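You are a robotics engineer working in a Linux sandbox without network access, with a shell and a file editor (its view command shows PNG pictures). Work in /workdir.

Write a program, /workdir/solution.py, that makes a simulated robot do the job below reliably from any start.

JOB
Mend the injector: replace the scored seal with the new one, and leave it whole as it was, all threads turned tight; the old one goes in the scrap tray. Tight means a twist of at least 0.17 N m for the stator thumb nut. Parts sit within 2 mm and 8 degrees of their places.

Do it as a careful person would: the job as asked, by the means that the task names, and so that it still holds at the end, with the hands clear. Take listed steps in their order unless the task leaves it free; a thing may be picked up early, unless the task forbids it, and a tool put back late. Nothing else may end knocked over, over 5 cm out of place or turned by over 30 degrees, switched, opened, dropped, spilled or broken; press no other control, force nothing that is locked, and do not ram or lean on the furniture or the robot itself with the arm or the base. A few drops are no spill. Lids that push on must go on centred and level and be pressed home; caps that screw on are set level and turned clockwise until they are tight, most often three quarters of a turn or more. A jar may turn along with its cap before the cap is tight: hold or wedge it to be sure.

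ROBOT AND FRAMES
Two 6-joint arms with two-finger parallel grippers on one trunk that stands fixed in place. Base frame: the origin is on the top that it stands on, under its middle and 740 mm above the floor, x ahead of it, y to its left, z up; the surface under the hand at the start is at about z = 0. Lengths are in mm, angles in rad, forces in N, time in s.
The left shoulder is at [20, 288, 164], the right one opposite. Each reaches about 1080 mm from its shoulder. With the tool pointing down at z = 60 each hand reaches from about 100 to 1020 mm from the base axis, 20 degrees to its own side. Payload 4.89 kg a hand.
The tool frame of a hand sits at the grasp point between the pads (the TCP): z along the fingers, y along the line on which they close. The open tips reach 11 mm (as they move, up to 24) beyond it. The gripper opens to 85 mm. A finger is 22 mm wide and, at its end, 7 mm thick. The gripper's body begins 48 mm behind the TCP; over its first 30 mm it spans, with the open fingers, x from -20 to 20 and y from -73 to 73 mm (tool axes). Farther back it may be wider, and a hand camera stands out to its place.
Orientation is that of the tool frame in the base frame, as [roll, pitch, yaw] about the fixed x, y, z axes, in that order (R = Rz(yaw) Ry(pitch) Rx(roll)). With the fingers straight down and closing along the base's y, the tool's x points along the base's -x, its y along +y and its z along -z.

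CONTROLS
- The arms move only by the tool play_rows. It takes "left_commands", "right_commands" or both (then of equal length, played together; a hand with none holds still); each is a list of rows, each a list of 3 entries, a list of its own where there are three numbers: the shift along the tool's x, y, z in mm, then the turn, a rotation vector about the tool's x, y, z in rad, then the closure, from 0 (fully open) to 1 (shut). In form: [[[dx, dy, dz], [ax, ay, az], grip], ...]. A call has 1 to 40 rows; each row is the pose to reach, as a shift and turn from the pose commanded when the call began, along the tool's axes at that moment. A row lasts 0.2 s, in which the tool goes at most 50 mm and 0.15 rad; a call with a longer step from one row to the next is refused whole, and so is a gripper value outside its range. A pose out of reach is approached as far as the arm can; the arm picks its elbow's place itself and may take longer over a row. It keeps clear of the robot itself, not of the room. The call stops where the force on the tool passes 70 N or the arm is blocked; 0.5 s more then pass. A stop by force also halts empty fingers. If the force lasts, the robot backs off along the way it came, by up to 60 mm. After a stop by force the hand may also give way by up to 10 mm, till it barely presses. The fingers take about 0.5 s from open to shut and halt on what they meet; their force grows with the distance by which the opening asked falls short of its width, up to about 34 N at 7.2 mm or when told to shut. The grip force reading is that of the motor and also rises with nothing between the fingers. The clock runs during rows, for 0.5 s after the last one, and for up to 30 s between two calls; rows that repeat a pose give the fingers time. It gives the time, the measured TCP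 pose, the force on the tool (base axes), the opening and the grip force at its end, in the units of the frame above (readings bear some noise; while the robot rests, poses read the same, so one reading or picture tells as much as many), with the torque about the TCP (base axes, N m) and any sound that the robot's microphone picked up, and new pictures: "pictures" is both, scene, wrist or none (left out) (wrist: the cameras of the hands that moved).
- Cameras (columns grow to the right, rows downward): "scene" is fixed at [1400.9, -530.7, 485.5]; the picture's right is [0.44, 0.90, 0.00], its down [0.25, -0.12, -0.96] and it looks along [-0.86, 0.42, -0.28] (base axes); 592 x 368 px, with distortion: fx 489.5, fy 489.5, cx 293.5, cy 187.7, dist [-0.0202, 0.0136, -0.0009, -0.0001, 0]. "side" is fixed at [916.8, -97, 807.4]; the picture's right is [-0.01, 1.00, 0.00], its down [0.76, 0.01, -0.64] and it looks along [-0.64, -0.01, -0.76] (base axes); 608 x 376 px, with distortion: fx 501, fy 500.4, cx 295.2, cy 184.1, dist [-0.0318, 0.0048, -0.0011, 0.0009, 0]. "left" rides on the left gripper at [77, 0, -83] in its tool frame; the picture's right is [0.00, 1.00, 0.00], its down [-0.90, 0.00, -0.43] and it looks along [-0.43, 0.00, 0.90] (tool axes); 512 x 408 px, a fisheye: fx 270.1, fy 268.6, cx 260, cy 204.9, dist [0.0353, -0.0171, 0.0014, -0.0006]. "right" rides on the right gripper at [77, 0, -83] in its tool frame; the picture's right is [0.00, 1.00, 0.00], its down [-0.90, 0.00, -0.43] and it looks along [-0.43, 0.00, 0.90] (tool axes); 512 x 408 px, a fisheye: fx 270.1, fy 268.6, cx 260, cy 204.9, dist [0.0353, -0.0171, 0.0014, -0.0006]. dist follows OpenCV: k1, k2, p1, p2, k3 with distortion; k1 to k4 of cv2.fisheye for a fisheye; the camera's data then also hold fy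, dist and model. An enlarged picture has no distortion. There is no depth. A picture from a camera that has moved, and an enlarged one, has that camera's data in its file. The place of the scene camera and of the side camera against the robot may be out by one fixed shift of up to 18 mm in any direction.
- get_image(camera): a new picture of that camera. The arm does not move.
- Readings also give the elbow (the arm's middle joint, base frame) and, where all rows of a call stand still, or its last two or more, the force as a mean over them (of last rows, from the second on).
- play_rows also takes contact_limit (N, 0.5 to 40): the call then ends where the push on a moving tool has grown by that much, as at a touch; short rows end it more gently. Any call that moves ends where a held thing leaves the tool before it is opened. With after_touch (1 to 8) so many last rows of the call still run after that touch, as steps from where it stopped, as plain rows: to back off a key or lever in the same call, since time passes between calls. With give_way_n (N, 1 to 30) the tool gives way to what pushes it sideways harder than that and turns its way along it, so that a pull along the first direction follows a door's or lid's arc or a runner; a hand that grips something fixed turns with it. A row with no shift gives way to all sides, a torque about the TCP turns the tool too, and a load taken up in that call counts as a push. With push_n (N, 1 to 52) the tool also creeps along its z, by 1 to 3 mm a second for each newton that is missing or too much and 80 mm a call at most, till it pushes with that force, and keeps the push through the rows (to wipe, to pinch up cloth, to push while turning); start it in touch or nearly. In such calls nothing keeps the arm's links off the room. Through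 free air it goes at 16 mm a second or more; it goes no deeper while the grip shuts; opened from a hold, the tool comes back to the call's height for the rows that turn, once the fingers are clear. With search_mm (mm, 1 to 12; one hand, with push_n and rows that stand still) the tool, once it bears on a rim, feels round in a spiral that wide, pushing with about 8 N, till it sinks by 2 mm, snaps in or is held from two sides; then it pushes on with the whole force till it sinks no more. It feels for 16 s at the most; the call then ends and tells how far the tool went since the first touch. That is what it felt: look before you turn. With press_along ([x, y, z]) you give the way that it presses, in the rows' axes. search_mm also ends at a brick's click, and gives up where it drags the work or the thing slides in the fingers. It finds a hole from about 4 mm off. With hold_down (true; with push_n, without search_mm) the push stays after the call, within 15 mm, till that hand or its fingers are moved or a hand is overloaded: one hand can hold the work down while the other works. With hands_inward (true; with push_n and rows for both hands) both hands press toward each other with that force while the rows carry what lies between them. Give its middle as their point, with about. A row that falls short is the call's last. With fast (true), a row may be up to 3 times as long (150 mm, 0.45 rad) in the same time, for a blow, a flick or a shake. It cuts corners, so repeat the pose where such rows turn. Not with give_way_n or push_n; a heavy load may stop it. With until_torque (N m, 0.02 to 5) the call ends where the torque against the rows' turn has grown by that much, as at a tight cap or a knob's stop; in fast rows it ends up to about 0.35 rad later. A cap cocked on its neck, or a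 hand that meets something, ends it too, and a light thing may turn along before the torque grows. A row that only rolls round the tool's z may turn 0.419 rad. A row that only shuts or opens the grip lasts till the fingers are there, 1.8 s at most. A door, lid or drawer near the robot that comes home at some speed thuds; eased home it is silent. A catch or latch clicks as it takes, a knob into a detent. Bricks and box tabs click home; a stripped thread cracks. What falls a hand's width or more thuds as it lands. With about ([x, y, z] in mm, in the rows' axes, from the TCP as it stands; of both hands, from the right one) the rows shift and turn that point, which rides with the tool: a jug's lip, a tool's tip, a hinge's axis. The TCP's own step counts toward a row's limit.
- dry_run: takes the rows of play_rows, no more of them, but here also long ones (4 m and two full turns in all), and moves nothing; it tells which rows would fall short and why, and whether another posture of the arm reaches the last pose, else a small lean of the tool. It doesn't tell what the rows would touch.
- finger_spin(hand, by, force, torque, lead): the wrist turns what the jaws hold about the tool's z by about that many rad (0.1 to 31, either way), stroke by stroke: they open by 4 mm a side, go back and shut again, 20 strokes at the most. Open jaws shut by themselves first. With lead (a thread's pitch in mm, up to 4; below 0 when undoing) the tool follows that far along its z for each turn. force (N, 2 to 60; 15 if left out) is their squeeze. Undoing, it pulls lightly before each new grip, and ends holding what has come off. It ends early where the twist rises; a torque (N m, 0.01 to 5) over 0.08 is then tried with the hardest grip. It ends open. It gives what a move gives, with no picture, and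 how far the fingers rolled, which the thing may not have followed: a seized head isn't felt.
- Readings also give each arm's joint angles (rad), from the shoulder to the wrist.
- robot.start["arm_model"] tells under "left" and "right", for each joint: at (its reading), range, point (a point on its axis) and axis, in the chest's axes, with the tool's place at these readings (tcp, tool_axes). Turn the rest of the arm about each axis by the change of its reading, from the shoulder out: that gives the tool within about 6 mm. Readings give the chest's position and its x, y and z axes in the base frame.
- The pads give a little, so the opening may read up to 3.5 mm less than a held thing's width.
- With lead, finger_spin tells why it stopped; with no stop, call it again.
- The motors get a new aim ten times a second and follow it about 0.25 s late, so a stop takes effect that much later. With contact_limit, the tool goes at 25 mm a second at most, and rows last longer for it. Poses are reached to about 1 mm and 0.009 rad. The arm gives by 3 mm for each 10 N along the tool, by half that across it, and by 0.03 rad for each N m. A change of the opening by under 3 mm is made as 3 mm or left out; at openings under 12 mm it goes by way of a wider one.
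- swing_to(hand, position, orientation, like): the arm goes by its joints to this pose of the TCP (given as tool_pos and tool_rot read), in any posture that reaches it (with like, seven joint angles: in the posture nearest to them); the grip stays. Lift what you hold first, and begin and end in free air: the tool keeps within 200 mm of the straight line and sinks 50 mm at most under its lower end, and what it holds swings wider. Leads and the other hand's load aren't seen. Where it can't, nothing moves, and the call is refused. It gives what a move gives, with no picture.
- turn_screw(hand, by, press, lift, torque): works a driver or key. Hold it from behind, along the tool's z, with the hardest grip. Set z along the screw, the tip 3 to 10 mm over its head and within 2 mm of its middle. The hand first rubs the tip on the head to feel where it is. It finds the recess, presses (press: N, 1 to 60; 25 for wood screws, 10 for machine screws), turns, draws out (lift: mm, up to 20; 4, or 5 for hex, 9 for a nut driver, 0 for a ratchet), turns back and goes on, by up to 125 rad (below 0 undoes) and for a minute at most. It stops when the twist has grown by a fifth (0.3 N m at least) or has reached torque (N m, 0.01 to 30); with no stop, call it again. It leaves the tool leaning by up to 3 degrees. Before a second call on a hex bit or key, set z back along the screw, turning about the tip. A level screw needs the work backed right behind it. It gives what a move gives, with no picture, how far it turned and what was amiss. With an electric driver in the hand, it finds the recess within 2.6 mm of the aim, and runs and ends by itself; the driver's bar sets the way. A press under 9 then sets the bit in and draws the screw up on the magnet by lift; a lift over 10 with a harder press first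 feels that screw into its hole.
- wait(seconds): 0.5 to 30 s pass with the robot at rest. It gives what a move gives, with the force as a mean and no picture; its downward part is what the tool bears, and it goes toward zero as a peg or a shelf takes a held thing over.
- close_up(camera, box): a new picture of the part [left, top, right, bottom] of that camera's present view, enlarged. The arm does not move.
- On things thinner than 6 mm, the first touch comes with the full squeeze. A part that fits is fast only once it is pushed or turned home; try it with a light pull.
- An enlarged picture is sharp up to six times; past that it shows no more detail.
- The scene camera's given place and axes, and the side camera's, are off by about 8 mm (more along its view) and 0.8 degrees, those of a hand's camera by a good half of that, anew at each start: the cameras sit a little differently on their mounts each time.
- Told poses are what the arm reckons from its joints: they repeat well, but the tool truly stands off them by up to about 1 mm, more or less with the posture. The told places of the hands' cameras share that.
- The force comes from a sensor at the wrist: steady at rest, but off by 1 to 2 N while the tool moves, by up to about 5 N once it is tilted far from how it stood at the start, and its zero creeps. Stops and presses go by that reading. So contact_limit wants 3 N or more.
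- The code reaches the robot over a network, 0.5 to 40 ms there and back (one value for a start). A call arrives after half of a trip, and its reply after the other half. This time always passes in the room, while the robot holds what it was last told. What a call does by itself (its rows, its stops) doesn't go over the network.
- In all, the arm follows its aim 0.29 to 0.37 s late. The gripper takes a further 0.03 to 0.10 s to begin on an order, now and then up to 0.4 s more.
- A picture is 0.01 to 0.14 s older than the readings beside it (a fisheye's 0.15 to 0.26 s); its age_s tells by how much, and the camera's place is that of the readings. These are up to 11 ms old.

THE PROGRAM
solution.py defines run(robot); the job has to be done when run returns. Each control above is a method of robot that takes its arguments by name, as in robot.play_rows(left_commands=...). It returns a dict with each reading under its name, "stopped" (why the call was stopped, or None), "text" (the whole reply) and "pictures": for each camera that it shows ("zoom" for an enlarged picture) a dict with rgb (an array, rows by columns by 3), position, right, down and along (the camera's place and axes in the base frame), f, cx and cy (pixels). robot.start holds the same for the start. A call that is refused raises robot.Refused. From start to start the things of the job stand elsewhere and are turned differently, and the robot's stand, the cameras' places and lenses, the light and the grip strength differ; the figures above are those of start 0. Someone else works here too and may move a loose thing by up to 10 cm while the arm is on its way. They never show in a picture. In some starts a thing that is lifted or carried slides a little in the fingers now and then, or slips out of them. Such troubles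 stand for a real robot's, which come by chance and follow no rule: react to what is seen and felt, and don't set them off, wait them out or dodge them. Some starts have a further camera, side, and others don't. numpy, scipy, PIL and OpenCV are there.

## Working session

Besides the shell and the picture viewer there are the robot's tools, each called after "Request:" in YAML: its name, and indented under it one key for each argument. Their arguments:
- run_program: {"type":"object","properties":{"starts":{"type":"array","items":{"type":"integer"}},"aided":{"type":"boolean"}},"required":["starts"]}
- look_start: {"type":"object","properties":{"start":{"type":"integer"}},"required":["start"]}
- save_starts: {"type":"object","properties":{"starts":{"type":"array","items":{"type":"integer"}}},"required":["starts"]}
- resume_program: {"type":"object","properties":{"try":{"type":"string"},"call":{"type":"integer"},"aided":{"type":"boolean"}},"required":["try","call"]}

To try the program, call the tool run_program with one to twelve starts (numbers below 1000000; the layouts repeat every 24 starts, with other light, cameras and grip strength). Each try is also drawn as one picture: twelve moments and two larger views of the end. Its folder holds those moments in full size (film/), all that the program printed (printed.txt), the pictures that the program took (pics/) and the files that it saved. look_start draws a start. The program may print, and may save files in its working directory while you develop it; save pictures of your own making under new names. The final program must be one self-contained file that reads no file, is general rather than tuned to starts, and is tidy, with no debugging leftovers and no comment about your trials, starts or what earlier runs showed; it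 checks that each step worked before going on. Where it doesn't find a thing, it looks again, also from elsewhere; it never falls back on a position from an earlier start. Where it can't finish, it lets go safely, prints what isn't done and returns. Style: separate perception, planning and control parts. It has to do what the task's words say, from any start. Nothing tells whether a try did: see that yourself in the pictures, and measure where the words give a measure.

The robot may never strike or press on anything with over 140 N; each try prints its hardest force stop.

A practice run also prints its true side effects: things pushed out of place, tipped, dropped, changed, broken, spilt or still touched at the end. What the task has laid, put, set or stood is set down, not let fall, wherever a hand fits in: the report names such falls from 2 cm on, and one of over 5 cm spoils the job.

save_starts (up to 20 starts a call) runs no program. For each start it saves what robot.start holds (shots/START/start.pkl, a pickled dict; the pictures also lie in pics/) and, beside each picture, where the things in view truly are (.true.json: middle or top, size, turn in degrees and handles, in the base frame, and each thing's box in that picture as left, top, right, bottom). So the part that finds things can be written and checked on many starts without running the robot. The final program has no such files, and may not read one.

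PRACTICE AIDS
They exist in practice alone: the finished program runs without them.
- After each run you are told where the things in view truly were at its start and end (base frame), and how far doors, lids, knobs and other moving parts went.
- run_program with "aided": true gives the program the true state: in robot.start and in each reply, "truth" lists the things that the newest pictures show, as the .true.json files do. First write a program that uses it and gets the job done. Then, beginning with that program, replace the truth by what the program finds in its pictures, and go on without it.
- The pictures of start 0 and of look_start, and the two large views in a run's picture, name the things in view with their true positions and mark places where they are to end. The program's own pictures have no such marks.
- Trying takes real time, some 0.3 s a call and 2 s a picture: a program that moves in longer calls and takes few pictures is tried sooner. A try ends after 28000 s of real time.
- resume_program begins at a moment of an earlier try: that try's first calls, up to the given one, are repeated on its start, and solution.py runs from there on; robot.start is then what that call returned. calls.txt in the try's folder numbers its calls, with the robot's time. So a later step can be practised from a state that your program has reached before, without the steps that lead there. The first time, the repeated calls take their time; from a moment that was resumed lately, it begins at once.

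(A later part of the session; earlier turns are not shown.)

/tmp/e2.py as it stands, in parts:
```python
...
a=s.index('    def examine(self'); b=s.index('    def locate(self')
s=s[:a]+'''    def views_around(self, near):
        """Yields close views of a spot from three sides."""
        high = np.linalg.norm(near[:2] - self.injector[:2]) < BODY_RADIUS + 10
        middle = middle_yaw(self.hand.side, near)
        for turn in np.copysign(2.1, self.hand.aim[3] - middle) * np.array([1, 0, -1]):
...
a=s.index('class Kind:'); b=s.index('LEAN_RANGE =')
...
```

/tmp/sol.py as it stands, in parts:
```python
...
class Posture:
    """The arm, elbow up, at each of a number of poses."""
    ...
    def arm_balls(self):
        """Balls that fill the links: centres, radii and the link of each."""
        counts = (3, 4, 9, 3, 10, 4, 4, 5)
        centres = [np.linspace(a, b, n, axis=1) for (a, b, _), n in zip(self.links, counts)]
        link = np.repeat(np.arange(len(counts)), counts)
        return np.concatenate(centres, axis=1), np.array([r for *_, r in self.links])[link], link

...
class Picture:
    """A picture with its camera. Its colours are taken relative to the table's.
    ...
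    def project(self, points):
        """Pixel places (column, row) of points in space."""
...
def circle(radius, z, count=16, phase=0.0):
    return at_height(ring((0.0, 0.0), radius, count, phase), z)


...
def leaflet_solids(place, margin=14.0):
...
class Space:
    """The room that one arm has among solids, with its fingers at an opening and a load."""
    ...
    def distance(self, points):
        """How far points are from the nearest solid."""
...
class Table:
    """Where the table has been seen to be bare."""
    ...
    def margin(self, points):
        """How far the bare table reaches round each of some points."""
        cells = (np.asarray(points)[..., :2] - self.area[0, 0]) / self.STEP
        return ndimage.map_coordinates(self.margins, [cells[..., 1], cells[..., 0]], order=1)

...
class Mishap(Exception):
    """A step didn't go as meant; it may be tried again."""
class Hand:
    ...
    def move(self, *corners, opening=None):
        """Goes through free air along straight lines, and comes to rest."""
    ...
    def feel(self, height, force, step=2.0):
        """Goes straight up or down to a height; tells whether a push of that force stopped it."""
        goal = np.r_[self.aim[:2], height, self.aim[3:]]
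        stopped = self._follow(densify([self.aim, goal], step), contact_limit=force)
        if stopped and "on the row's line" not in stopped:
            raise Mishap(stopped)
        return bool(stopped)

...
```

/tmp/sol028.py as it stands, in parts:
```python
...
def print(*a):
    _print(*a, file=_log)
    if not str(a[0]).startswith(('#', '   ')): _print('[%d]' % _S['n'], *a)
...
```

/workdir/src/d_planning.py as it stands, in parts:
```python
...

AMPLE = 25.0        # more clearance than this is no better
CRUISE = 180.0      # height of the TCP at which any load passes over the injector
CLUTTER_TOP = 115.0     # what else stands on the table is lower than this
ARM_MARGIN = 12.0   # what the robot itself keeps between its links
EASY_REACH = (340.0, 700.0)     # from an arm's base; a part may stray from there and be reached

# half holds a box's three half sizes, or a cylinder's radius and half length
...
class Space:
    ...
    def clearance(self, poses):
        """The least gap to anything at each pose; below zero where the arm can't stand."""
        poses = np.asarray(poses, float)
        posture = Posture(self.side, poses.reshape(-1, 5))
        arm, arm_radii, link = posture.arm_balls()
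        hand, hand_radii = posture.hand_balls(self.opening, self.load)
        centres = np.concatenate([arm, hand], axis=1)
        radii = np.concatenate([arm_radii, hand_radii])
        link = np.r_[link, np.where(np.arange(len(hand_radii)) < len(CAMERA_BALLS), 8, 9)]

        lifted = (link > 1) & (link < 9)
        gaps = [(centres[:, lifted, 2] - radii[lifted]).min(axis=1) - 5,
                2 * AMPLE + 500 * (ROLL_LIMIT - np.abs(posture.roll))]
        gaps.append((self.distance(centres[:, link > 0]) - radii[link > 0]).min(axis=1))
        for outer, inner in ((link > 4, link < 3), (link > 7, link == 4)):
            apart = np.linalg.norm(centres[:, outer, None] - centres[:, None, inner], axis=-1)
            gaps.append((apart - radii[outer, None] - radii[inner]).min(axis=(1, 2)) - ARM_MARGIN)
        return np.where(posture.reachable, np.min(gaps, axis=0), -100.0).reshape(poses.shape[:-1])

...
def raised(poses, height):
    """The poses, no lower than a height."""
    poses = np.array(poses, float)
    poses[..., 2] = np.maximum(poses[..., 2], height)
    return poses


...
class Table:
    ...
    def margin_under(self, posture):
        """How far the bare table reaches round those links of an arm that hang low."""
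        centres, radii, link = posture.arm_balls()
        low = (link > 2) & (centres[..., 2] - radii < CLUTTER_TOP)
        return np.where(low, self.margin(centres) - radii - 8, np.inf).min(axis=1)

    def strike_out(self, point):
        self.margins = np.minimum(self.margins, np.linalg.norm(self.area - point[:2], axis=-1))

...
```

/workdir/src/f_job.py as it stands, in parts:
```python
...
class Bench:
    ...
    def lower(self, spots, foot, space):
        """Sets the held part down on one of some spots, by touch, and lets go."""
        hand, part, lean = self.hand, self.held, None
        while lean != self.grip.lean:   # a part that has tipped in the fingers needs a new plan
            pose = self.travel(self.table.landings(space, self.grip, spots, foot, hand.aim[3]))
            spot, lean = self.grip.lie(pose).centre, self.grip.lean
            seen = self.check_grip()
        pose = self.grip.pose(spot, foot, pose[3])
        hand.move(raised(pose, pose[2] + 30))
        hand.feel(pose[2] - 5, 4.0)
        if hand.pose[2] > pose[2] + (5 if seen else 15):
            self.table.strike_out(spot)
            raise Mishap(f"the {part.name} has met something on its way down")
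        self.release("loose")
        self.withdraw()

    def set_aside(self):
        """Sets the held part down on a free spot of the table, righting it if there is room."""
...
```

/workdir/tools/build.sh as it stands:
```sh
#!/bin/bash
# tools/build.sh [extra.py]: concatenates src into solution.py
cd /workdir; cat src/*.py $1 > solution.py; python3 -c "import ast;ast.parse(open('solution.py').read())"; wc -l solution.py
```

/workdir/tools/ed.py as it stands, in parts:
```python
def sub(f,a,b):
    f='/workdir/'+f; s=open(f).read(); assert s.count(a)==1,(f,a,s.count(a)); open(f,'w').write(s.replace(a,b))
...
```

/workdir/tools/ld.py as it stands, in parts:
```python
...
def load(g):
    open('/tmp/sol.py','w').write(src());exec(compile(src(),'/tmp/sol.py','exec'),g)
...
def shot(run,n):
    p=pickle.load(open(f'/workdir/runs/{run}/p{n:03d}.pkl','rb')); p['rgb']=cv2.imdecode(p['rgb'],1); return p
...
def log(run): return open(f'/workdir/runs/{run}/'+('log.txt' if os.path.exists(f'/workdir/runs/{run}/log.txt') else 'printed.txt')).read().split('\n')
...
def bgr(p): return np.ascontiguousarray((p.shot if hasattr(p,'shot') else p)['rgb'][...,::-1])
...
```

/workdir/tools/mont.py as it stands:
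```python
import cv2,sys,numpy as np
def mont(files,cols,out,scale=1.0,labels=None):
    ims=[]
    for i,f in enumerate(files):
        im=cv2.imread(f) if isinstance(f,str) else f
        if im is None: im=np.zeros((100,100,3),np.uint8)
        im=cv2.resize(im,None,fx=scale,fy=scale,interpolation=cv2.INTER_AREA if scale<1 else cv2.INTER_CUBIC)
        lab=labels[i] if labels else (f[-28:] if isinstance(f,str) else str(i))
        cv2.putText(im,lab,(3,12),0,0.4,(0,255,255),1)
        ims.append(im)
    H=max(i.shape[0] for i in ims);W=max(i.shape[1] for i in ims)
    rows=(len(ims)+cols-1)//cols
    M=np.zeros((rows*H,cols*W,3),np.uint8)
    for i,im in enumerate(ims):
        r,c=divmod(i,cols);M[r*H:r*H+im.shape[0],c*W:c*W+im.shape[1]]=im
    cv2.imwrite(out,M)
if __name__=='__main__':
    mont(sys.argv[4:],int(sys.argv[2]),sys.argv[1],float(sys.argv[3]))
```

```bash
cd /workdir; tools/lg 034_start43 128 143 170; echo; tools/lg 034_start38 209 250 150 | grep -v DRY; echo; tools/lg 034_start45 141 268 130 | grep -v "move<travel\|DRY\|get_image\|close_up" | head -50
```

```text
#128 309 r feel<close_on<seize<retrieve<recover [167.0, -141.6, 27.1] -14 F [-1.3, -1.3, 1.3] Tz -0.09 w 34.3 0.1
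#129 310 r jaws<close_on<seize<retrieve<recover [167.0, -141.6, 27.2] -14 F [-1.0, -1.2, 1.7] Tz -0.07 w 23.3 35.2
#130 315 r feel<lift<seize<retrieve<recover [167.2, -141.7, 67.0] -14 F [-1.2, -1.3, -0.3] Tz -0.12 w 23.3 35.9
#131 317 r move<withdraw<lift<seize<retrieve<recover [167.5, -140.7, 180.3] -14 F [-1.2, -0.9, 0.4] Tz -0.08 w 23.3 36.3
#133 322 r move<travel<lower<set_aside<retrieve<recover [163.1, -64.9, 180.0] -123 F [-0.5, -0.5, -0.3] Tz -0.01 w 23.3 36.0
#134 326 r move<travel<lower<set_aside<retrieve<recover [159.4, 9.8, 179.9] 128 F [-0.5, -1.6, 1.7] Tz -0.13 w 23.3 35.4
#135 328 r move<travel<lower<set_aside<retrieve<recover [157.8, 46.0, 179.8] 77 F [0.5, -1.1, 2.0] Tz 0.11 w 23.3 36.0
#136 330 r move<lower<set_aside<retrieve<recover [156.8, 44.9, 59.0] 77 F [0.6, -1.0, 2.6] Tz 0.13 w 23.3 36.2
#137 334 r feel<lower<set_aside<retrieve<recover [157.5, 45.3, 35.5] 77 F [0.5, -0.7, 2.5] Tz 0.11 w 23.3 44.1 the right forearm leant on something, up to 68 N | hardest 
Trying again: stopped in row 15 (right hand): the arm was blocked (forearm on something outside); the commanded pose is now the measured one.
#138 335 r strain<let_go<recover [157.5, 45.3, 35.7] 77 F [0.6, -0.8, 2.5] Tz 0.13 w 23.3 44.2 hardest press of base, trunk or arm so far: 67 N | stops so far: 1
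#139 343 r feel<let_go<recover [157.2, 45.4, 180.6] 77 F [0.6, -1.0, 2.0] Tz 0.12 w 23.3 44.7 hardest press of base, trunk or arm so far: 67 N | stops so far: 1
#141 345 r move<travel<lower<set_aside<let_go<recover [156.0, 44.8, 180.1] 77 F [1.0, -0.8, 1.9] Tz 0.16 w 23.3 44.1 hardest press of base, trunk or arm so far: 67 N | st
#142 347 r move<lower<set_aside<let_go<recover [156.9, 44.7, 59.9] 77 F [0.3, -0.9, 2.6] Tz 0.09 w 23.3 44.6 hardest press of base, trunk or arm so far: 67 N | stops so f
#143 350 r feel<lower<set_aside<let_go<recover [156.7, 44.9, 39.5] 77 F [1.1, -1.4, 2.3] Tz 0.21 w 23.3 44.0 the right forearm leant on something, up to 71 N | hardest pr
Trying again: stopped in row 14 (right hand): the arm was blocked (forearm on something outside); the commanded pose is now the measured one.

#209 get_image wide_view<sight_tray<scrap_old_seal
#211 480 l move<travel<lower<scrap_old_seal [255.0, 69.0, 179.8] -122 F [0.7, 0.0, -0.4] Tz -0.01 w 32.0 37.9 head pan, tilt: [-0.225, 1.131]
#212 close_up close_view<check_grip<lower<scrap_old_seal
   measure SCORE_MARKS guess [256.29  71.07   4.68] 164.4 -> [256.83  71.29   4.68 163.46] [-7. -9.] fit 1.00
   measure SCORE_MARKS guess [256.29  71.07   4.68] 164.4 -> [256.43  70.67   4.68 164.39] [0. 0.] fit 0.89
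FAULT ['lower<scrap', 0, 150, 0, 0.05] move<lower<scrap_old_seal
#213 483 l move<lower<scrap_old_seal [255.2, 68.7, 149.5] -122 F [0.5, -0.3, 0.4] Tz 0.01 w 22.0 0.2 head pan, tilt: [-0.225, 1.131] | heard: thud
Trying again: the left hand didn't get there: injected: the held thing left the tool.
#214 485 l strain<let_go<recover [255.2, 68.7, 149.5] -122 F [0.6, -0.2, 0.5] Tz 0.02 w 22.0 0.0 head pan, tilt: [-0.225, 1.131]
#215 486 l jaws<release<let_go<recover [255.2, 68.7, 149.5] -122 F [0.5, -0.3, 0.2] Tz 0.02 w 42.0 0.0 head pan, tilt: [-0.225, 1.131]
#216 488 l feel<let_go<recover [255.1, 68.8, 180.9] -122 F [1.0, -0.3, 0.1] Tz -0.02 w 42.0 0.2 head pan, tilt: [-0.225, 1.131]
#218 490 l move<travel<look_at<views_around<small_part_lie<examine<locate<scrap_old_seal [251.6, 46.3, 200.1] -101 F [0.4, 0.2, -0.2] Tz -0.01 w 42.0 
#219 close_up close_view<look_at<views_around<small_part_lie<examine<locate<scrap_old_seal
#221 494 l move<travel<look_at<views_around<small_part_lie<examine<locate<scrap_old_seal [238.4, 85.2, 200.2] 145 F [0.9, -0.7, -0.1] Tz 0.0 w 42.0 0.
#222 495 l move<travel<look_at<views_around<small_part_lie<examine<locate<scrap_old_seal [237.9, 87.7, 200.3] 139 F [0.2, -0.4, 0.2] Tz 0.01 w 42.0 0.
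#223 close_up close_view<look_at<views_around<small_part_lie<examine<locate<scrap_old_seal
#225 500 l move<travel<look_at<views_around<small_part_lie<examine<locate<scrap_old_seal [277.9, 78.8, 200.1] 25 F [0.1, -0.4, 0.3] Tz 0.0 w 42.0 0.0 
#226 500 l move<travel<look_at<views_around<small_part_lie<examine<locate<scrap_old_seal [279.9, 78.3, 199.9] 18 F [-0.3, -0.1, -0.2] Tz 0.0 w 42.0 0.
#227 close_up close_view<look_at<views_around<small_part_lie<examine<locate<scrap_old_seal
   fit_shape blob [253.63  61.35  10.  ] -> [254.63  61.85   9.62] [ 0.05  0.39 -0.92] 0.9273004318629513
#229 506 l move<travel<close_on<seize<scrap_old_seal [254.7, 62.2, 180.2] 83 F [0.4, 0.0, -0.1] Tz 0.01 w 42.0 0.0 head pan, tilt: [-0.225, 1.131]
#230 508 l move<settle<close_on<seize<scrap_old_seal [255.0, 62.4, 66.2] 83 F [0.4, -0.4, 0.6] Tz 0.02 w 42.0 0.1 head pan, tilt: [-0.225, 1.131]
#231 510 l move<settle<close_on<seize<scrap_old_seal [255.1, 62.4, 66.4] 83 F [0.3, 0.0, 1.1] Tz 0.02 w 42.0 0.1 head pan, tilt: [-0.225, 1.131]
#232 511 l move<settle<close_on<seize<scrap_old_seal [254.8, 61.6, 66.5] 83 F [0.2, -0.1, 0.5] Tz 0.01 w 42.0 0.1 head pan, tilt: [-0.225, 1.131]
#233 514 l feel<close_on<seize<scrap_old_seal [254.5, 61.6, 30.1] 83 F [0.4, -0.5, 0.7] Tz 0.02 w 42.0 0.0 head pan, tilt: [-0.225, 1.131]
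#234 515 l jaws<close_on<seize<scrap_old_seal [254.5, 61.6, 30.1] 83 F [0.4, -0.2, 1.0] Tz 0.01 w 32.0 39.0 head pan, tilt: [-0.225, 1.131]
#235 519 l feel<lift<seize<scrap_old_seal [254.2, 61.7, 70.3] 83 F [0.5, -0.6, -0.3] Tz -0.01 w 32.0 38.8 head pan, tilt: [-0.225, 1.131]
#236 521 l move<withdraw<lift<seize<scrap_old_seal [253.9, 62.0, 180.5] 83 F [0.3, -0.3, -0.1] Tz -0.02 w 32.0 38.6 head pan, tilt: [-0.225, 1.131]
#238 522 l move<travel<sight_tray<scrap_old_seal [250.1, 26.2, 180.1] 83 F [0.4, -0.3, -0.2] Tz 0.0 w 32.0 39.1 head pan, tilt: [-0.225, 1.131]
#239 get_image wide_view<sight_tray<scrap_old_seal
#241 525 l move<travel<lower<scrap_old_seal [252.7, 82.9, 180.6] 140 F [0.1, -0.2, -1.4] Tz -0.03 w 32.0 38.8 head pan, tilt: [-0.225, 1.131]
#242 527 l move<lower<scrap_old_seal [253.4, 82.8, 57.9] 140 F [0.5, -0.2, -1.1] Tz -0.04 w 32.0 38.8 head pan, tilt: [-0.225, 1.131]
#243 530 l feel<lower<scrap_old_seal [253.1, 83.0, 34.6] 140 F [0.0, 0.4, 0.5] Tz -0.03 w 32.0 38.7 head pan, tilt: [-0.225, 1.131] | stopped in row 1
#244 532 l jaws<release<lower<scrap_old_seal [253.0, 83.0, 34.6] 140 F [0.8, -0.1, -0.8] Tz -0.03 w 42.0 0.0 head pan, tilt: [-0.225, 1.131]
#245 534 l move<withdraw<lower<scrap_old_seal [253.0, 83.0, 179.7] 140 F [0.5, -0.2, -1.9] Tz -0.06 w 42.0 0.1 head pan, tilt: [-0.225, 1.131]
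#247 536 l move<travel<sight_tray<scrap_old_seal [293.3, 49.2, 179.9] 140 F [-0.1, 0.5, -0.1] Tz 0.0 w 42.0 0.1 head pan, tilt: [-0.225, 1.131]
#248 get_image wide_view<sight_tray<scrap_old_seal
#250 539 l move<travel<look_at<sight<pick<fit_new_seal [266.7, -331.5, 179.5] 140 F [0.1, 0.3, 0.4] Tz 0.0 w 42.0 0.0 head pan, tilt: [-0.225, 1.131]

Trying again: the left hand didn't get there: injected: the held thing left the tool.
#143 366 l strain<let_go<recover [256.8, 34.1, 179.2] -114 F [0.6, 0.4, -0.6] Tz 0.01 w 22.0 0.1
#144 367 l jaws<release<let_go<recover [256.4, 34.1, 180.2] -114 F [0.2, 0.3, -0.3] Tz 0.01 w 42.0 0.0
#145 368 l feel<let_go<recover [256.5, 34.0, 180.2] -114 F [0.3, 0.3, -0.2] Tz 0.01 w 42.0 0.0
   fit_shape blob [254.3  136.66  16.  ] -> [254.3  137.41  17.5 ] [-0.85  0.51  0.08] 0.5801099157874825
   fit_shape blob [255.6  136.13  25.  ] -> [254.1  137.13  17.5 ] [-0.86  0.51  0.07] 0.5968529234355354
#263 535 l strain<let_go<scrap_old_seal [240.3, -0.2, 341.3] -110 F [0.3, 0.1, -0.3] Tz 0.01 w 42.0 0.0
#264 536 l feel<let_go<scrap_old_seal [240.3, -0.2, 341.2] -110 F [0.1, 0.0, -0.1] Tz 0.01 w 42.0 0.1
The old seal is left as it lies in the scrap tray.
```

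```bash
cd /workdir && cat > /tmp/a.py <<'E'
import sys;sys.path.insert(0,'/workdir/tools')
from ld import *
load(globals())
run='034_start43'
p=[Picture(shot(run,4)),Picture(shot(run,5))]
T=Table(p)
outs=[]
for q,n in zip(p,(4,5)):
    img=bgr(shot(run,n)).copy()
    m=q.planes['table']>0.5
    img[m]=(0.6*img[m]+[0,90,0]).astype(np.uint8)
    img=cv2.resize(img,None,fx=2,fy=2,interpolation=cv2.INTER_CUBIC)
    outs.append(img)
m=np.clip(T.margins*2+(T.margins>0)*60,0,255).astype(np.uint8)
m=cv2.resize(m[::-1],(816,816),interpolation=cv2.INTER_NEAREST)
outs.append(cv2.cvtColor(m,cv2.COLOR_GRAY2BGR))
cv2.imwrite('/tmp/v.png',np.hstack(outs))
E
python3 /tmp/a.py
```

```text
(no output)
```

View /tmp/v.png

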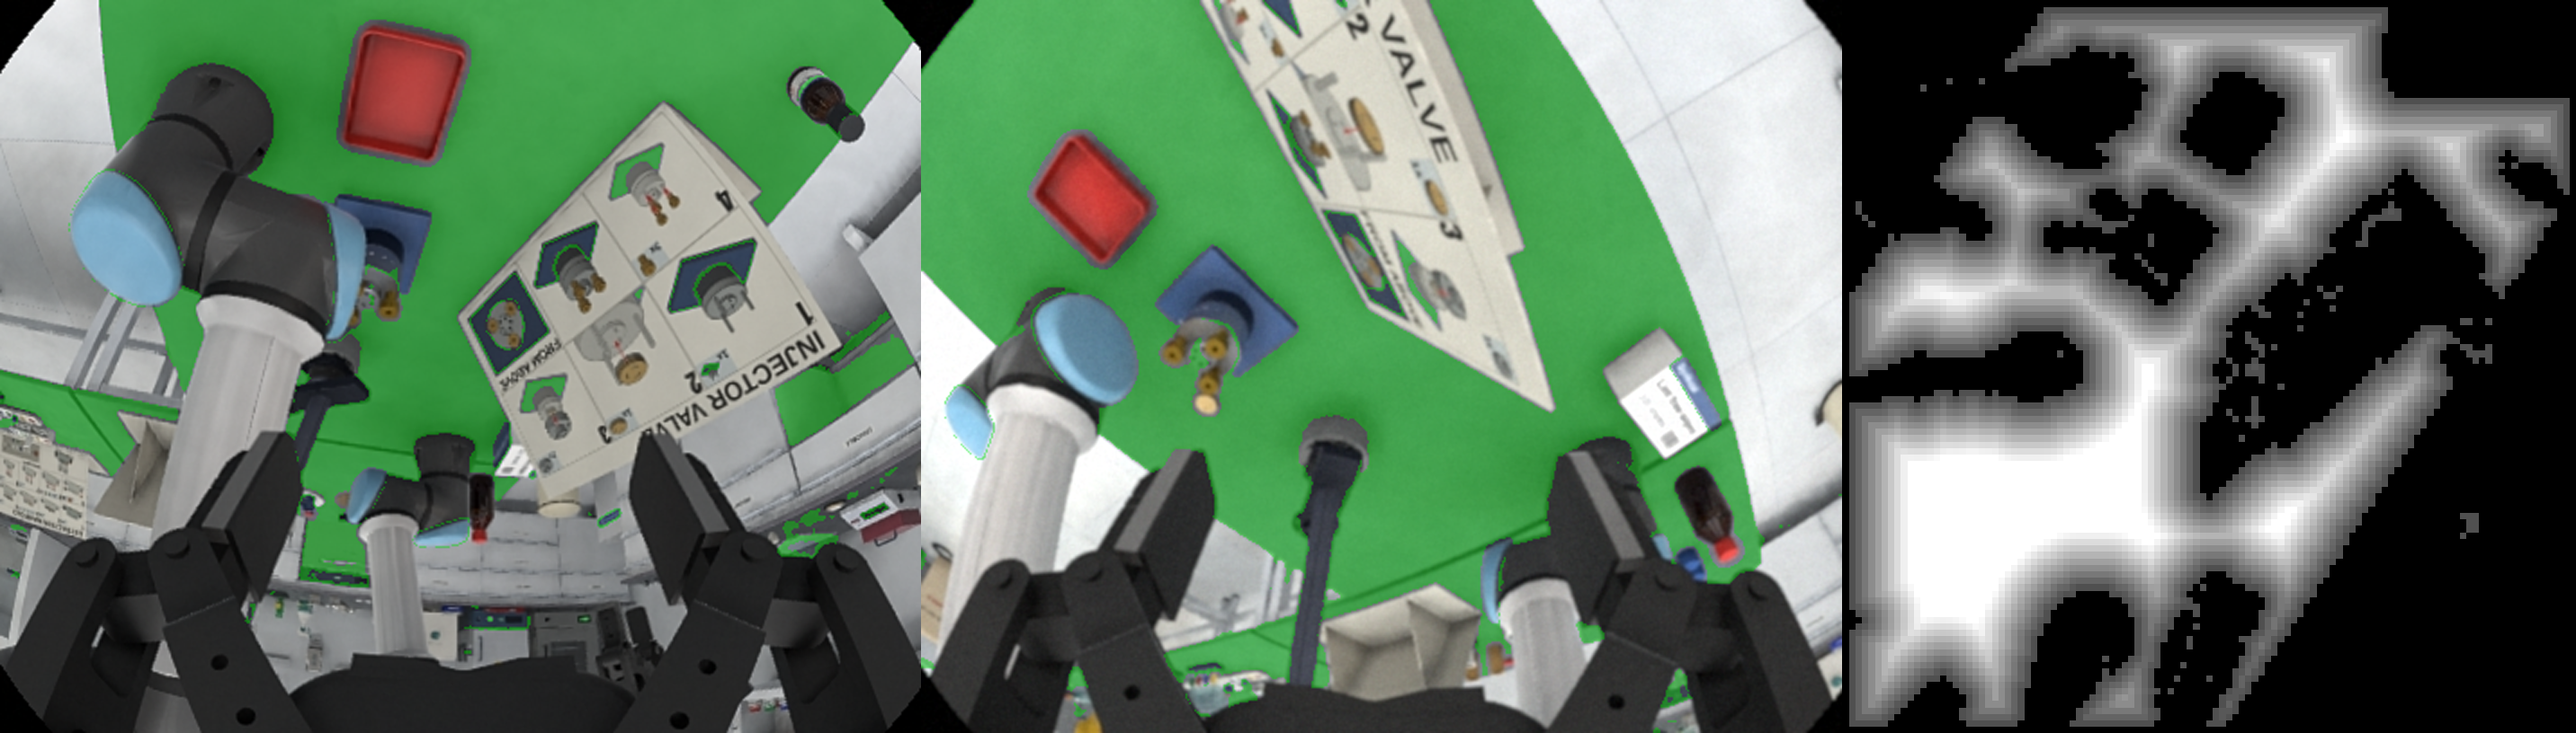

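```bash
cd /workdir && cat > /tmp/a.py <<'E'
import sys;sys.path.insert(0,'/workdir/tools')
from ld import *
load(globals())
run='034_start43'
p=[Picture(shot(run,4)),Picture(shot(run,5))]
T=Table(p)
outs=[]
for q,n,crop in ((p[1],5,(slice(400,1000),slice(700,1500))),(p[0],4,(slice(400,1000),slice(400,1200)))):
  img=cv2.resize(bgr(shot(run,n)),None,fx=3,fy=3,interpolation=cv2.INTER_CUBIC)
  for pose,col in ((np.array([157,45,38,np.radians(77),-1.075]),(0,0,255)),(np.array([141.6,67,72,np.radians(97),-1.075]),(0,255,255))):
    c,rad,link=Posture('right',pose).arm_balls()
    for x,r,l in zip(c[0],rad,link):
      if l in (4,5) and x[2]-r<100:
        if n==5: print(l,x,r,'bottom',x[2]-r,'margin',T.margin(x[None]))
        pts=q.project(x+circle(4,0.0)-[0,0,r])
        cv2.polylines(img,[(pts*3+1).astype(np.int32)],True,col,2)
    if n==5:
      lf=np.array([445,89,np.radians(-137)])
      d=Space('right',leaflet_solids(lf,0.)).distance(c[0])-rad
      print('leaflet',[round(d[link==k].min()) for k in range(8)])
  outs.append(img[crop])
cv2.imwrite('/tmp/v.png',np.hstack(outs))
# box corners from picture 5
def back(q,px,z):
    r=least_squares(lambda xy:q.project(np.array([[*xy,z]]))[0]-px,[250,-350]);return r.x
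s=816/734/2
for name,px,z in (('near-left bottom',(1605-921,370),0),('near-right bottom',(1662-921,330),0),('top a',(1622-921,394),70),('top b',(1683-921,358),70),('top c',(1720-921,424),70),('top d',(1667-921,459),70)):
    print(name,back(p[1],np.array(px)*s,z))
E
python3 /tmp/a.py
```

```text
4 [ 181.43 -272.31  107.59] 40 bottom 67.59355743352762 margin [75.36]
4 [ 169.44 -285.85   67.97] 40 bottom 27.968939055498964 margin [74.18]
5 [ 184.42 -299.11   67.97] 42 bottom 25.968939055498964 margin [54.3]
5 [ 147.73 -266.62   67.97] 42 bottom 25.968939055498964 margin [101.5]
5 [ 111.05 -234.14   67.97] 42 bottom 25.968939055498964 margin [119.41]
5 [  74.36 -201.65   67.97] 42 bottom 25.968939055498964 margin [148.35]
leaflet [354, 367, 169, 127, 107, 212, 163, 73]
4 [ 200.82 -284.83  114.57] 40 bottom 74.56828004175048 margin [52.81]
5 [ 214.14 -299.75  114.57] 42 bottom 72.56828004175048 margin [33.01]
5 [ 181.5  -263.2   114.57] 42 bottom 72.56828004175048 margin [81.64]
5 [ 148.86 -226.66  114.57] 42 bottom 72.56828004175048 margin [89.15]
5 [ 116.22 -190.11  114.57] 42 bottom 72.56828004175048 margin [113.79]
leaflet [354, 356, 230, 231, 163, 179, 106, 71]
near-left bottom [ 236.64 -316.96]
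near-right bottom [ 322.13 -364.29]
top a [ 246.91 -307.41]
top b [ 322.04 -359.42]
top c [ 247.43 -506.5 ]
top d [ 163.29 -460.24]
```

View /tmp/v.png

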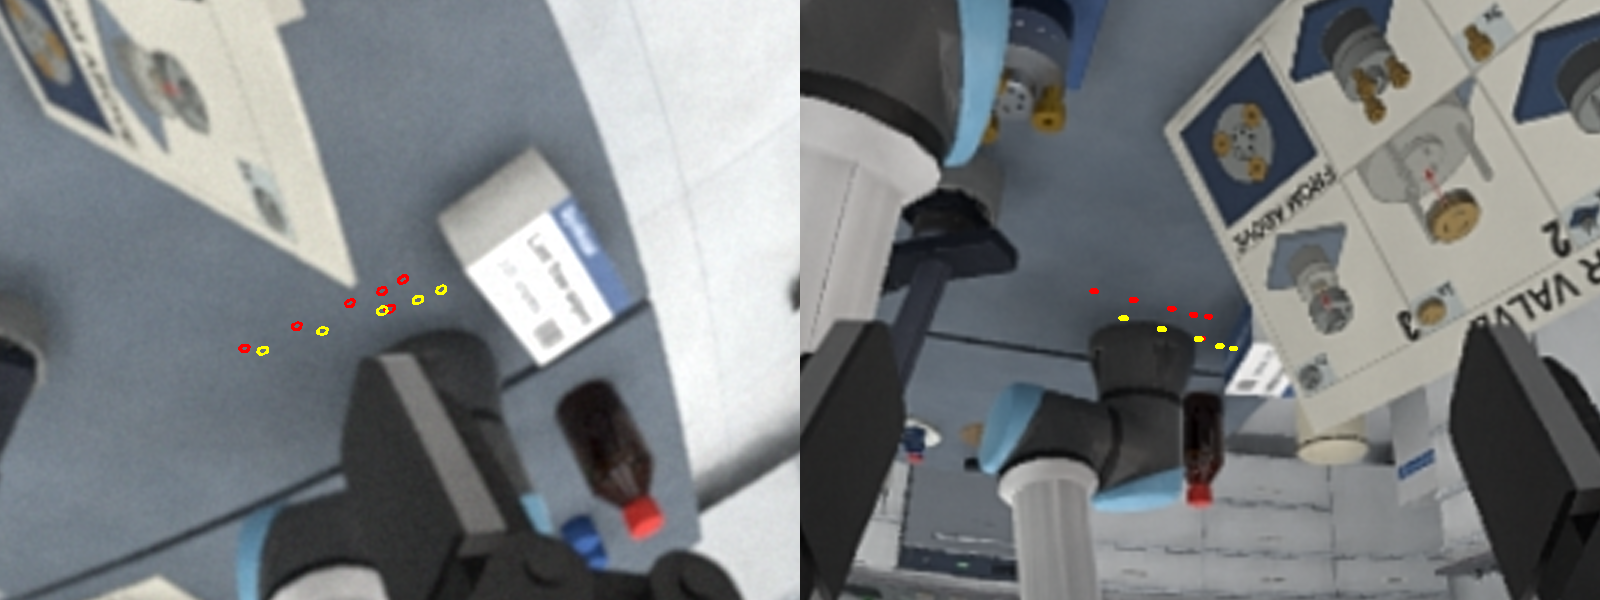

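View /workdir/runs/034_start43/film.png

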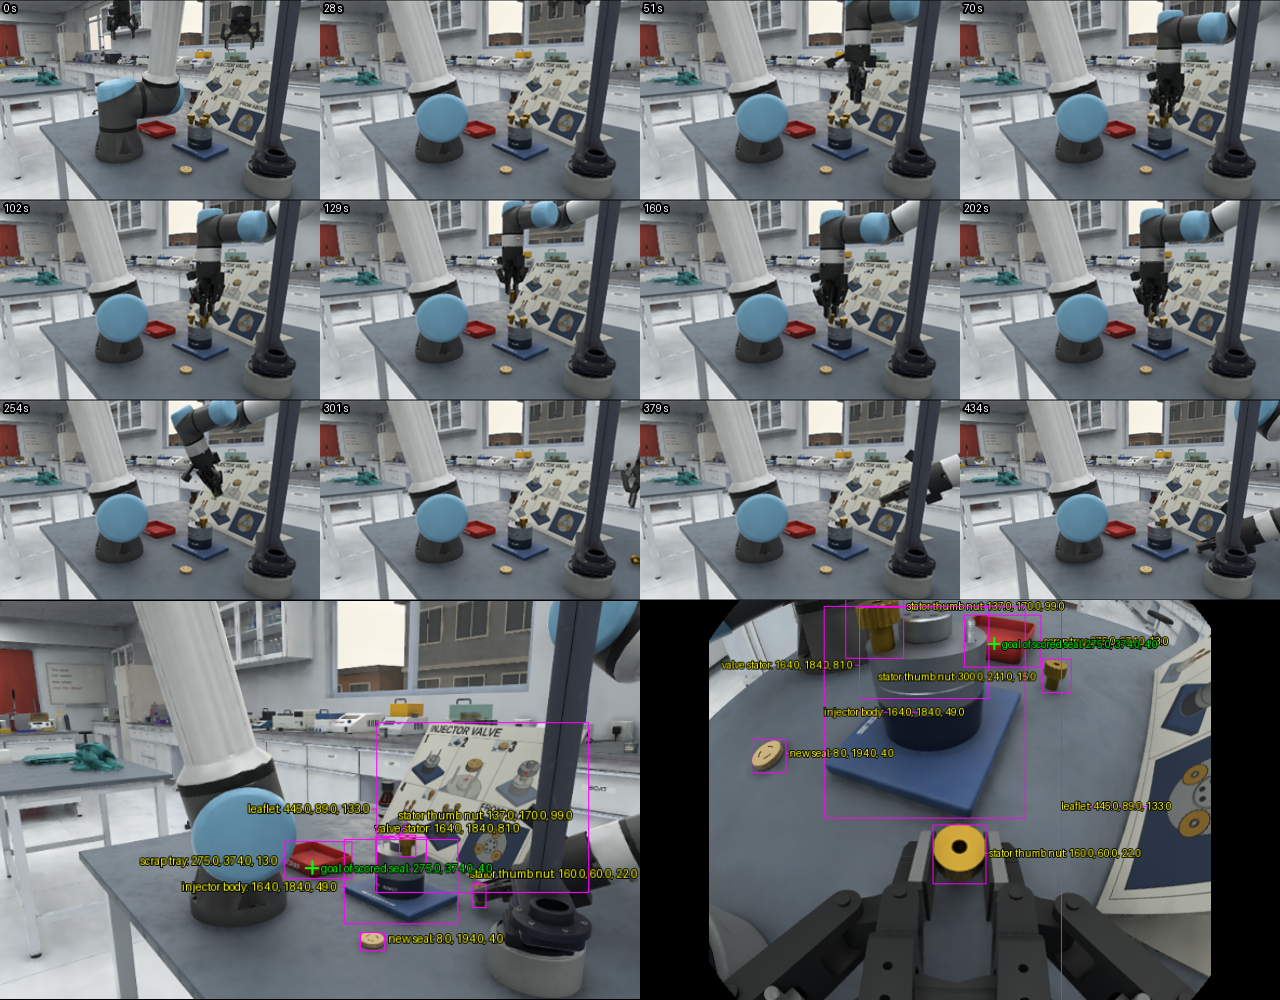

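```bash
cd /workdir && cat > probe4.py <<'E'
import numpy as np, pickle
from scipy.spatial.transform import Rotation
def run(robot):
    r=robot.start
    print(r['right_tool_pos'],r['right_tool_rot'],r['right_joint angles'],r['right_elbow'])
    print(r['left_tool_pos'],r['left_tool_rot'])
    robot.close_up(camera='left',box=[360,0,490,130])
    for pos,rot in (([380,-20,520],[3.14,0.35,1.2]),([520,-230,470],[3.14,0.45,0.3])):
        try:
            r=robot.swing_to(hand='left',position=pos,orientation=rot)
        except robot.Refused as e:
            print('refused',e); continue
        p=robot.get_image(camera='left')['pictures']['left']
        d=np.array([215,-315,60.])-p['position']; x,y,z=d@p['right'],d@p['down'],d@p['along']
        th=np.arctan2(np.hypot(x,y),z); u,v=np.array([p['cx'],p['cy']])+p['f']*th*np.array([x,y])/np.hypot(x,y)
        u,v=int(np.clip(u,60,452)),int(np.clip(v,60,348))
        robot.close_up(camera='left',box=[u-60,v-60,u+60,v+60])
E
cp probe4.py solution.py
```

```text
(no output)
```

Request:
resume_program:
  try: "034_start43"
  call: 137

```text
start 43: the program ran to its end; ended at 336 s after 5 calls; force stops 0; side effects: iv nut is still touched; picture: runs/035_start43/film.png
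truly, at the start (base frame, mm): new seal middle [8.0, 194.0, 4.0], turned 31.0 degrees; valve stator middle [164.0, 184.0, 81.0], turned -123.0 degrees; stator thumb nut middle [189.0, 168.0, 99.0], turned -123.0 degrees; stator thumb nut middle [165.0, 214.0, 99.0], turned -123.0 degrees; stator thumb nut middle [137.0, 170.0, 99.0], turned -123.0 degrees; scrap top [275.0, 374.0, 4.0], turned -123.0 degrees; leaflet middle [445.0, 89.0, 133.0], turned -137.0 degrees; amber bottle middle [709.0, 308.0, 50.0], turned -132.0 degrees; injector body middle [164.0, 184.0, 49.0], turned -123.0 degrees
truly, at the end (base frame, mm): new seal middle [8.0, 194.0, 4.0], turned 31.0 degrees; valve stator middle [164.0, 184.0, 81.0], turned -123.0 degrees; stator thumb nut middle [300.0, 241.0, 15.0], turned 59.0 degrees; stator thumb nut middle [161.0, 60.0, 21.0], turned -27.0 degrees; stator thumb nut middle [137.0, 170.0, 99.0], turned -123.0 degrees; scrap top [275.0, 374.0, 4.0], turned -123.0 degrees; injector body middle [164.0, 184.0, 49.0], turned -123.0 degrees; leaflet middle [445.0, 89.0, 133.0], turned -137.0 degrees; scrap tray middle [275.0, 374.0, 13.0], turned -123.0 degrees
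[157.5, 45.3, 35.7] [-3.138, -1.068, 1.346] [0.841, 0.909, 0.0, 2.658, 4.576, 1.129, 2.88] [278.1, -164.8, 424.9]
[58.9, 180.4, 675.1] [-3.142, 0.0, -0.337]
refused it found no way there; nothing moved
```

```bash
cd /workdir && cat runs/035_start43/printed.txt; ls runs/035_start43/pics; python3 tools/mont.py /tmp/v.png 3 1.3 $(ls runs/035_start43/pics/*.png | tail -3)
```

```text
[157.5, 45.3, 35.7] [-3.138, -1.068, 1.346] [0.841, 0.909, 0.0, 2.658, 4.576, 1.129, 2.88] [278.1, -164.8, 424.9]
[58.9, 180.4, 675.1] [-3.142, 0.0, -0.337]
refused it found no way there; nothing moved
171_zoom.json
171_zoom.png
174_left.json
174_left.png
175_zoom.json
175_zoom.png
```

View /tmp/v.png

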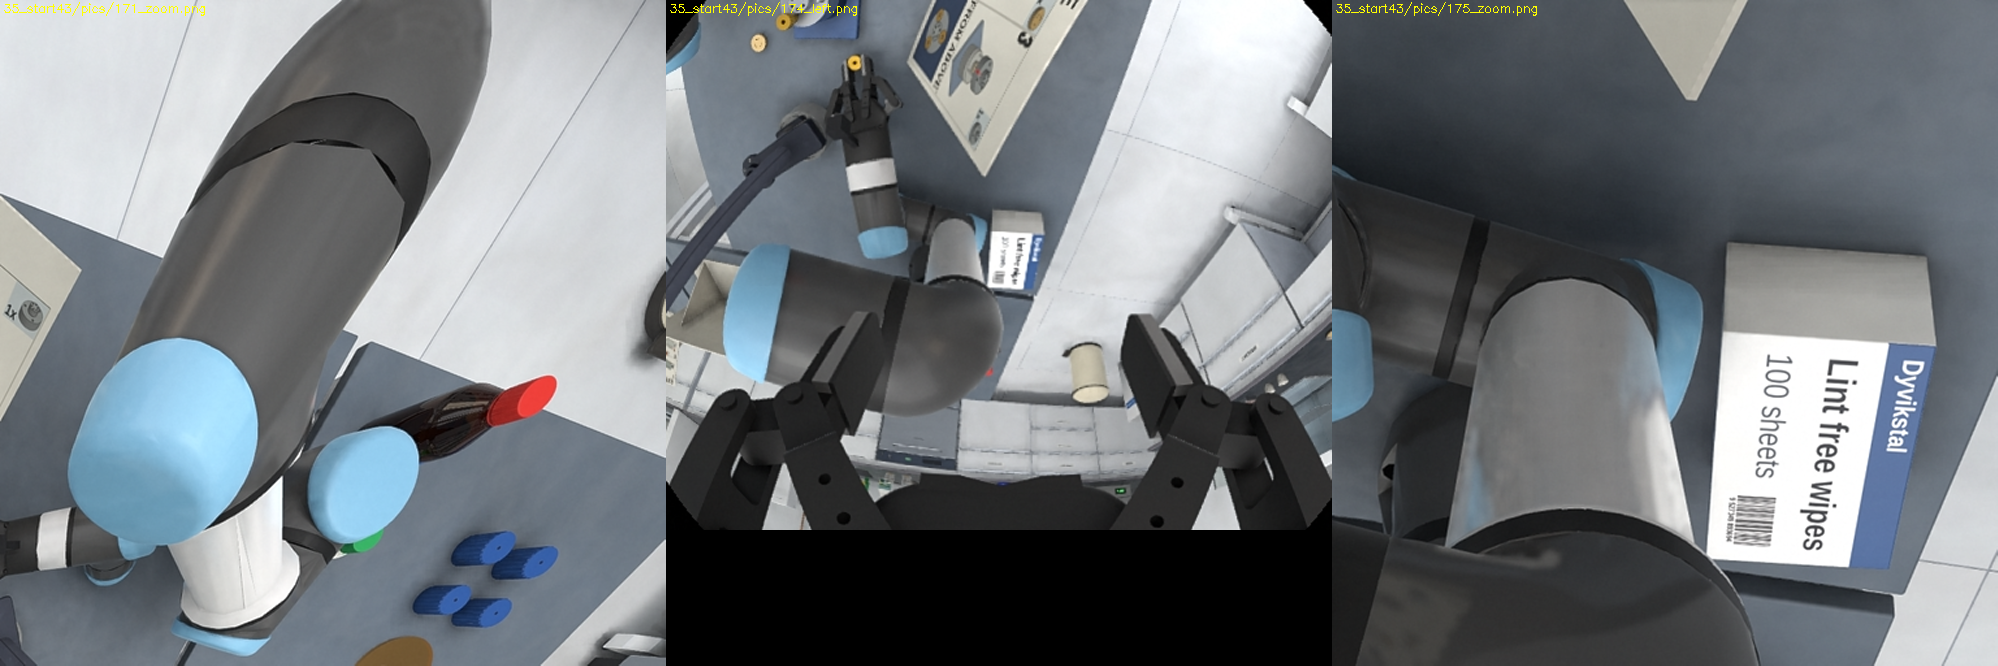

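```bash
cd /workdir && cat > /tmp/a.py <<'E'
import sys;sys.path.insert(0,'/workdir/tools')
from ld import *
load(globals())
def rim(side,pose):
    P=Posture(side,pose); a,b,r=P.links[6]; link=(b-a)[0]/np.linalg.norm((b-a)[0]); bend=a[0]+10*link
    return bend[2], link[2], a[0,2]-r, bend[2]-58*link[2]-39*np.sqrt(1-link[2]**2)
for z in (35.7,39.5): print('blocked',np.round(rim('right',np.array([157.5,45.3,z,1.346,-1.068])),2))
# leaning set-downs that went well: nut gripped lying, touch at TCP z ~31
for f in sorted(glob.glob('/workdir/runs/0[23]*/log.txt')):
    for l in open(f):
        m=re.match(r'#(\d+) \d+ ([lr]) feel<lower<set_aside<\S* \[(.*?)\] (-?\d+) F.* w (\S+)',l)
        if m and 'force on the tool' in l:
            x,y,z=map(float,m.group(3).split(','))
            if float(m.group(5))<25 and z<34:
                side={'l':'left','r':'right'}[m.group(2)]
                print(f.split('/')[3],m.group(1),z,np.round(rim(side,np.array([x,y,z,np.radians(float(m.group(4))),-1.07])),2))
E
python3 /tmp/a.py
```

```text
blocked [67.59  0.85 17.11 -2.27]
blocked [71.39  0.85 20.91  1.53]
020_start37 379 28.1 [227.35  -0.83 193.66 253.82]
020_start37 405 33.5 [235.73  -0.86 202.34 265.76]
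020_start37 430 20.9 [223.13  -0.86 189.74 253.17]
020_start37 455 29.8 [232.04  -0.86 198.64 262.08]
020_start37 482 20.5 [222.73  -0.86 189.34 252.77]
020_start37 508 31.0 [233.24  -0.86 199.85 263.28]
020_start37 533 21.7 [223.94  -0.86 190.54 253.97]
020_start37 558 30.2 [232.44  -0.86 199.05 262.49]
020_start40 80 33.0 [235.33  -0.86 201.94 265.48]
020_start41 113 22.9 [222.66  -0.84 189.02 249.72]
020_start41 138 26.1 [225.53  -0.83 191.86 252.2 ]
020_start43 132 20.9 [203.19  -0.66 167.8  212.27]
020_start43 192 22.7 [206.24  -0.67 170.98 216.48]
020_start43 218 31.2 [213.61  -0.66 178.23 222.79]
020_start43 245 21.1 [204.37  -0.67 169.08 214.35]
020_start43 270 23.3 [206.84  -0.67 171.57 217.07]
020_start43 295 21.0 [203.34  -0.66 167.95 212.45]
020_start43 324 30.7 [214.04  -0.67 178.76 224.09]
020_start43 688 28.0 [219.33  -0.75 184.84 237.17]
020_start43 715 25.4 [202.11  -0.61 166.16 206.16]
020_start43 740 27.0 [202.39  -0.59 166.31 205.29]
020_start43 765 28.3 [ 58.28   0.86   7.66 -11.48]
020_start43 790 26.7 [ 56.67   0.86   6.05 -13.09]
020_start43 815 27.8 [203.25  -0.59 167.17 206.2 ]
021_start40 81 30.8 [234.71  -0.88 201.48 266.86]
021_start43 389 32.1 [229.62  -0.81 195.75 254.09]
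021_start43 415 21.0 [151.49  -0.14 110.92 121.18]
021_start43 451 31.1 [75.31  0.72 26.12  6.49]
021_start45 147 26.9 [221.6   -0.79 187.45 242.98]
021_start45 172 30.5 [216.77  -0.7  181.78 229.6 ]
021_start45 459 27.7 [219.76  -0.76 185.35 238.37]
021_start45 485 28.9 [95.63  0.49 48.69 33.05]
021_start47 308 31.7 [231.6   -0.84 197.97 258.82]
026_start39 602 29.0 [232.91  -0.88 199.68 265.06]
026_start40 107 21.3 [225.21  -0.88 191.98 257.36]
026_start40 133 31.5 [235.41  -0.88 202.18 267.56]
026_start48 284 21.2 [225.11  -0.88 191.88 257.26]
026_start48 310 30.3 [233.77  -0.87 200.5  265.35]
026_start55 393 28.3 [230.4   -0.86 196.99 260.27]
028_start69 113 28.8 [147.75  -0.03 106.02 110.36]
032_start25 77 32.1 [228.28  -0.8  194.28 251.27]
032_start25 102 29.0 [232.61  -0.87 199.35 264.37]
032_start31 314 21.1 [225.01  -0.88 191.78 257.16]
032_start31 342 30.2 [230.54  -0.84 196.96 258.28]
032_start31 407 27.5 [227.88  -0.84 194.29 255.65]
032_start43 121 21.1 [148.77  -0.11 107.91 116.68]
032_start43 170 31.0 [75.04  0.72 25.82  6.19]
032_start46 152 28.8 [232.32  -0.87 199.06 263.98]
032_start84 381 29.1 [222.48  -0.77 188.2  242.45]
034_start38 137 21.9 [213.47  -0.75 179.   231.56]
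034_start38 164 28.9 [220.05  -0.75 185.54 237.71]
034_start43 107 21.2 [148.99  -0.12 108.15 116.98]
```

```bash
cd /workdir && python3 - <<'E'
import sys;sys.path.insert(0,'/workdir/tools')
from ed import *
sub('src/d_planning.py','''        lifted = (link > 1) & (link < 9)
        gaps = [(centres[:, lifted, 2] - radii[lifted]).min(axis=1) - 5,
''','''        heights = centres[..., 2] - radii - np.where(link < 7, RIM_MARGIN, 5)
        gaps = [heights[:, (link > 1) & (link < 9)].min(axis=1),
''')
sub('src/d_planning.py','''AMPLE = 25.0        # more clearance than this is no better
CRUISE = 180.0      # height of the TCP at which any load passes over the injector
CLUTTER_TOP = 115.0     # what else stands on the table is lower than this
ARM_MARGIN = 12.0   # what the robot itself keeps between its links
''','''AMPLE = 25.0            # more clearance than this is no better
CRUISE = 180.0          # height of the TCP at which any load passes over the injector
CLUTTER_TOP = 115.0     # a link that hangs lower has to stay over bare table
ARM_MARGIN = 12.0       # what the robot itself keeps between its links
RIM_MARGIN = 30.0       # for the rims of the joints, which stand out of the links' capsules
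''')
sub('src/d_planning.py','self.margin(centres) - radii - 8, np.inf)','self.margin(centres) - radii, np.inf)')
sub('src/d_planning.py','''        centres, radii, link = posture.arm_balls()
        low = (link > 2) & (centres[..., 2] - radii < CLUTTER_TOP)
''','''        centres, radii, link = posture.arm_balls()
        radii = radii + np.where(link < 7, RIM_MARGIN, 5)
        low = (link > 2) & (centres[..., 2] - radii < CLUTTER_TOP)
''')
sub('src/f_job.py','''        hand.move(raised(pose, pose[2] + 30))
        hand.feel(pose[2] - 5, 4.0)
        if hand.pose[2] > pose[2] + (5 if seen else 15):
            self.table.strike_out(spot)
            raise Mishap(f"the {part.name} has met something on its way down")
''','''        try:
            hand.move(raised(pose, pose[2] + 30))
            hand.feel(pose[2] - 5, 4.0)
            if hand.pose[2] > pose[2] + (5 if seen else 15):
                raise Mishap(f"the {part.name} has met something on its way down")
        except Mishap:
            self.table.strike_out(spot)
            raise
''')
E
time tools/mc2 seal,drop,nut,flip,stator 3; cat /tmp/mc_?.txt | grep -v "^Trying"
```

```text
[(('drop', 'looks'), 92), (('drop', 'ok'), 36), (('flip', 'looks'), 108), (('flip', 'ok'), 36), (('nut', 'looks'), 50), (('nut', 'ok'), 36), (('seal', 'looks'), 36), (('seal', 'ok'), 36), (('stator', 'looks'), 36), (('stator', 'ok'), 36)]
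33 left drop [148. 319.  12.] [-0.8  0.6  0. ] 0 the second nut isn't t retrieve<<module> 1s
[(('drop', 'bad'), 1), (('drop', 'looks'), 93), (('drop', 'ok'), 35), (('flip', 'looks'), 108), (('flip', 'ok'), 36), (('nut', 'looks'), 53), (('nut', 'ok'), 36), (('seal', 'looks'), 36), (('seal', 'ok'), 36), (('stator', 'looks'), 36), (('stator', 'ok'), 36)]
real	8m36.978s
user	14m33.587s
sys	1m26.193s
```

```bash
cd /workdir && python3 tools/faults.py '{43:[nutway(2),newpick(100)],19:[nutway(2)],11:[nutway(1)],29:[nutpick(1,120,0,0.1)],34:[nutpick(3,110,0,-0.1)],36:[nutdown(2,110,0,0.1)],30:[newway()],44:[nutway(3)]}' && python3 tools/lint.py
```

```text
2106 solution.py
unused globals []
unused members []
unknown members {'STEP'}
```

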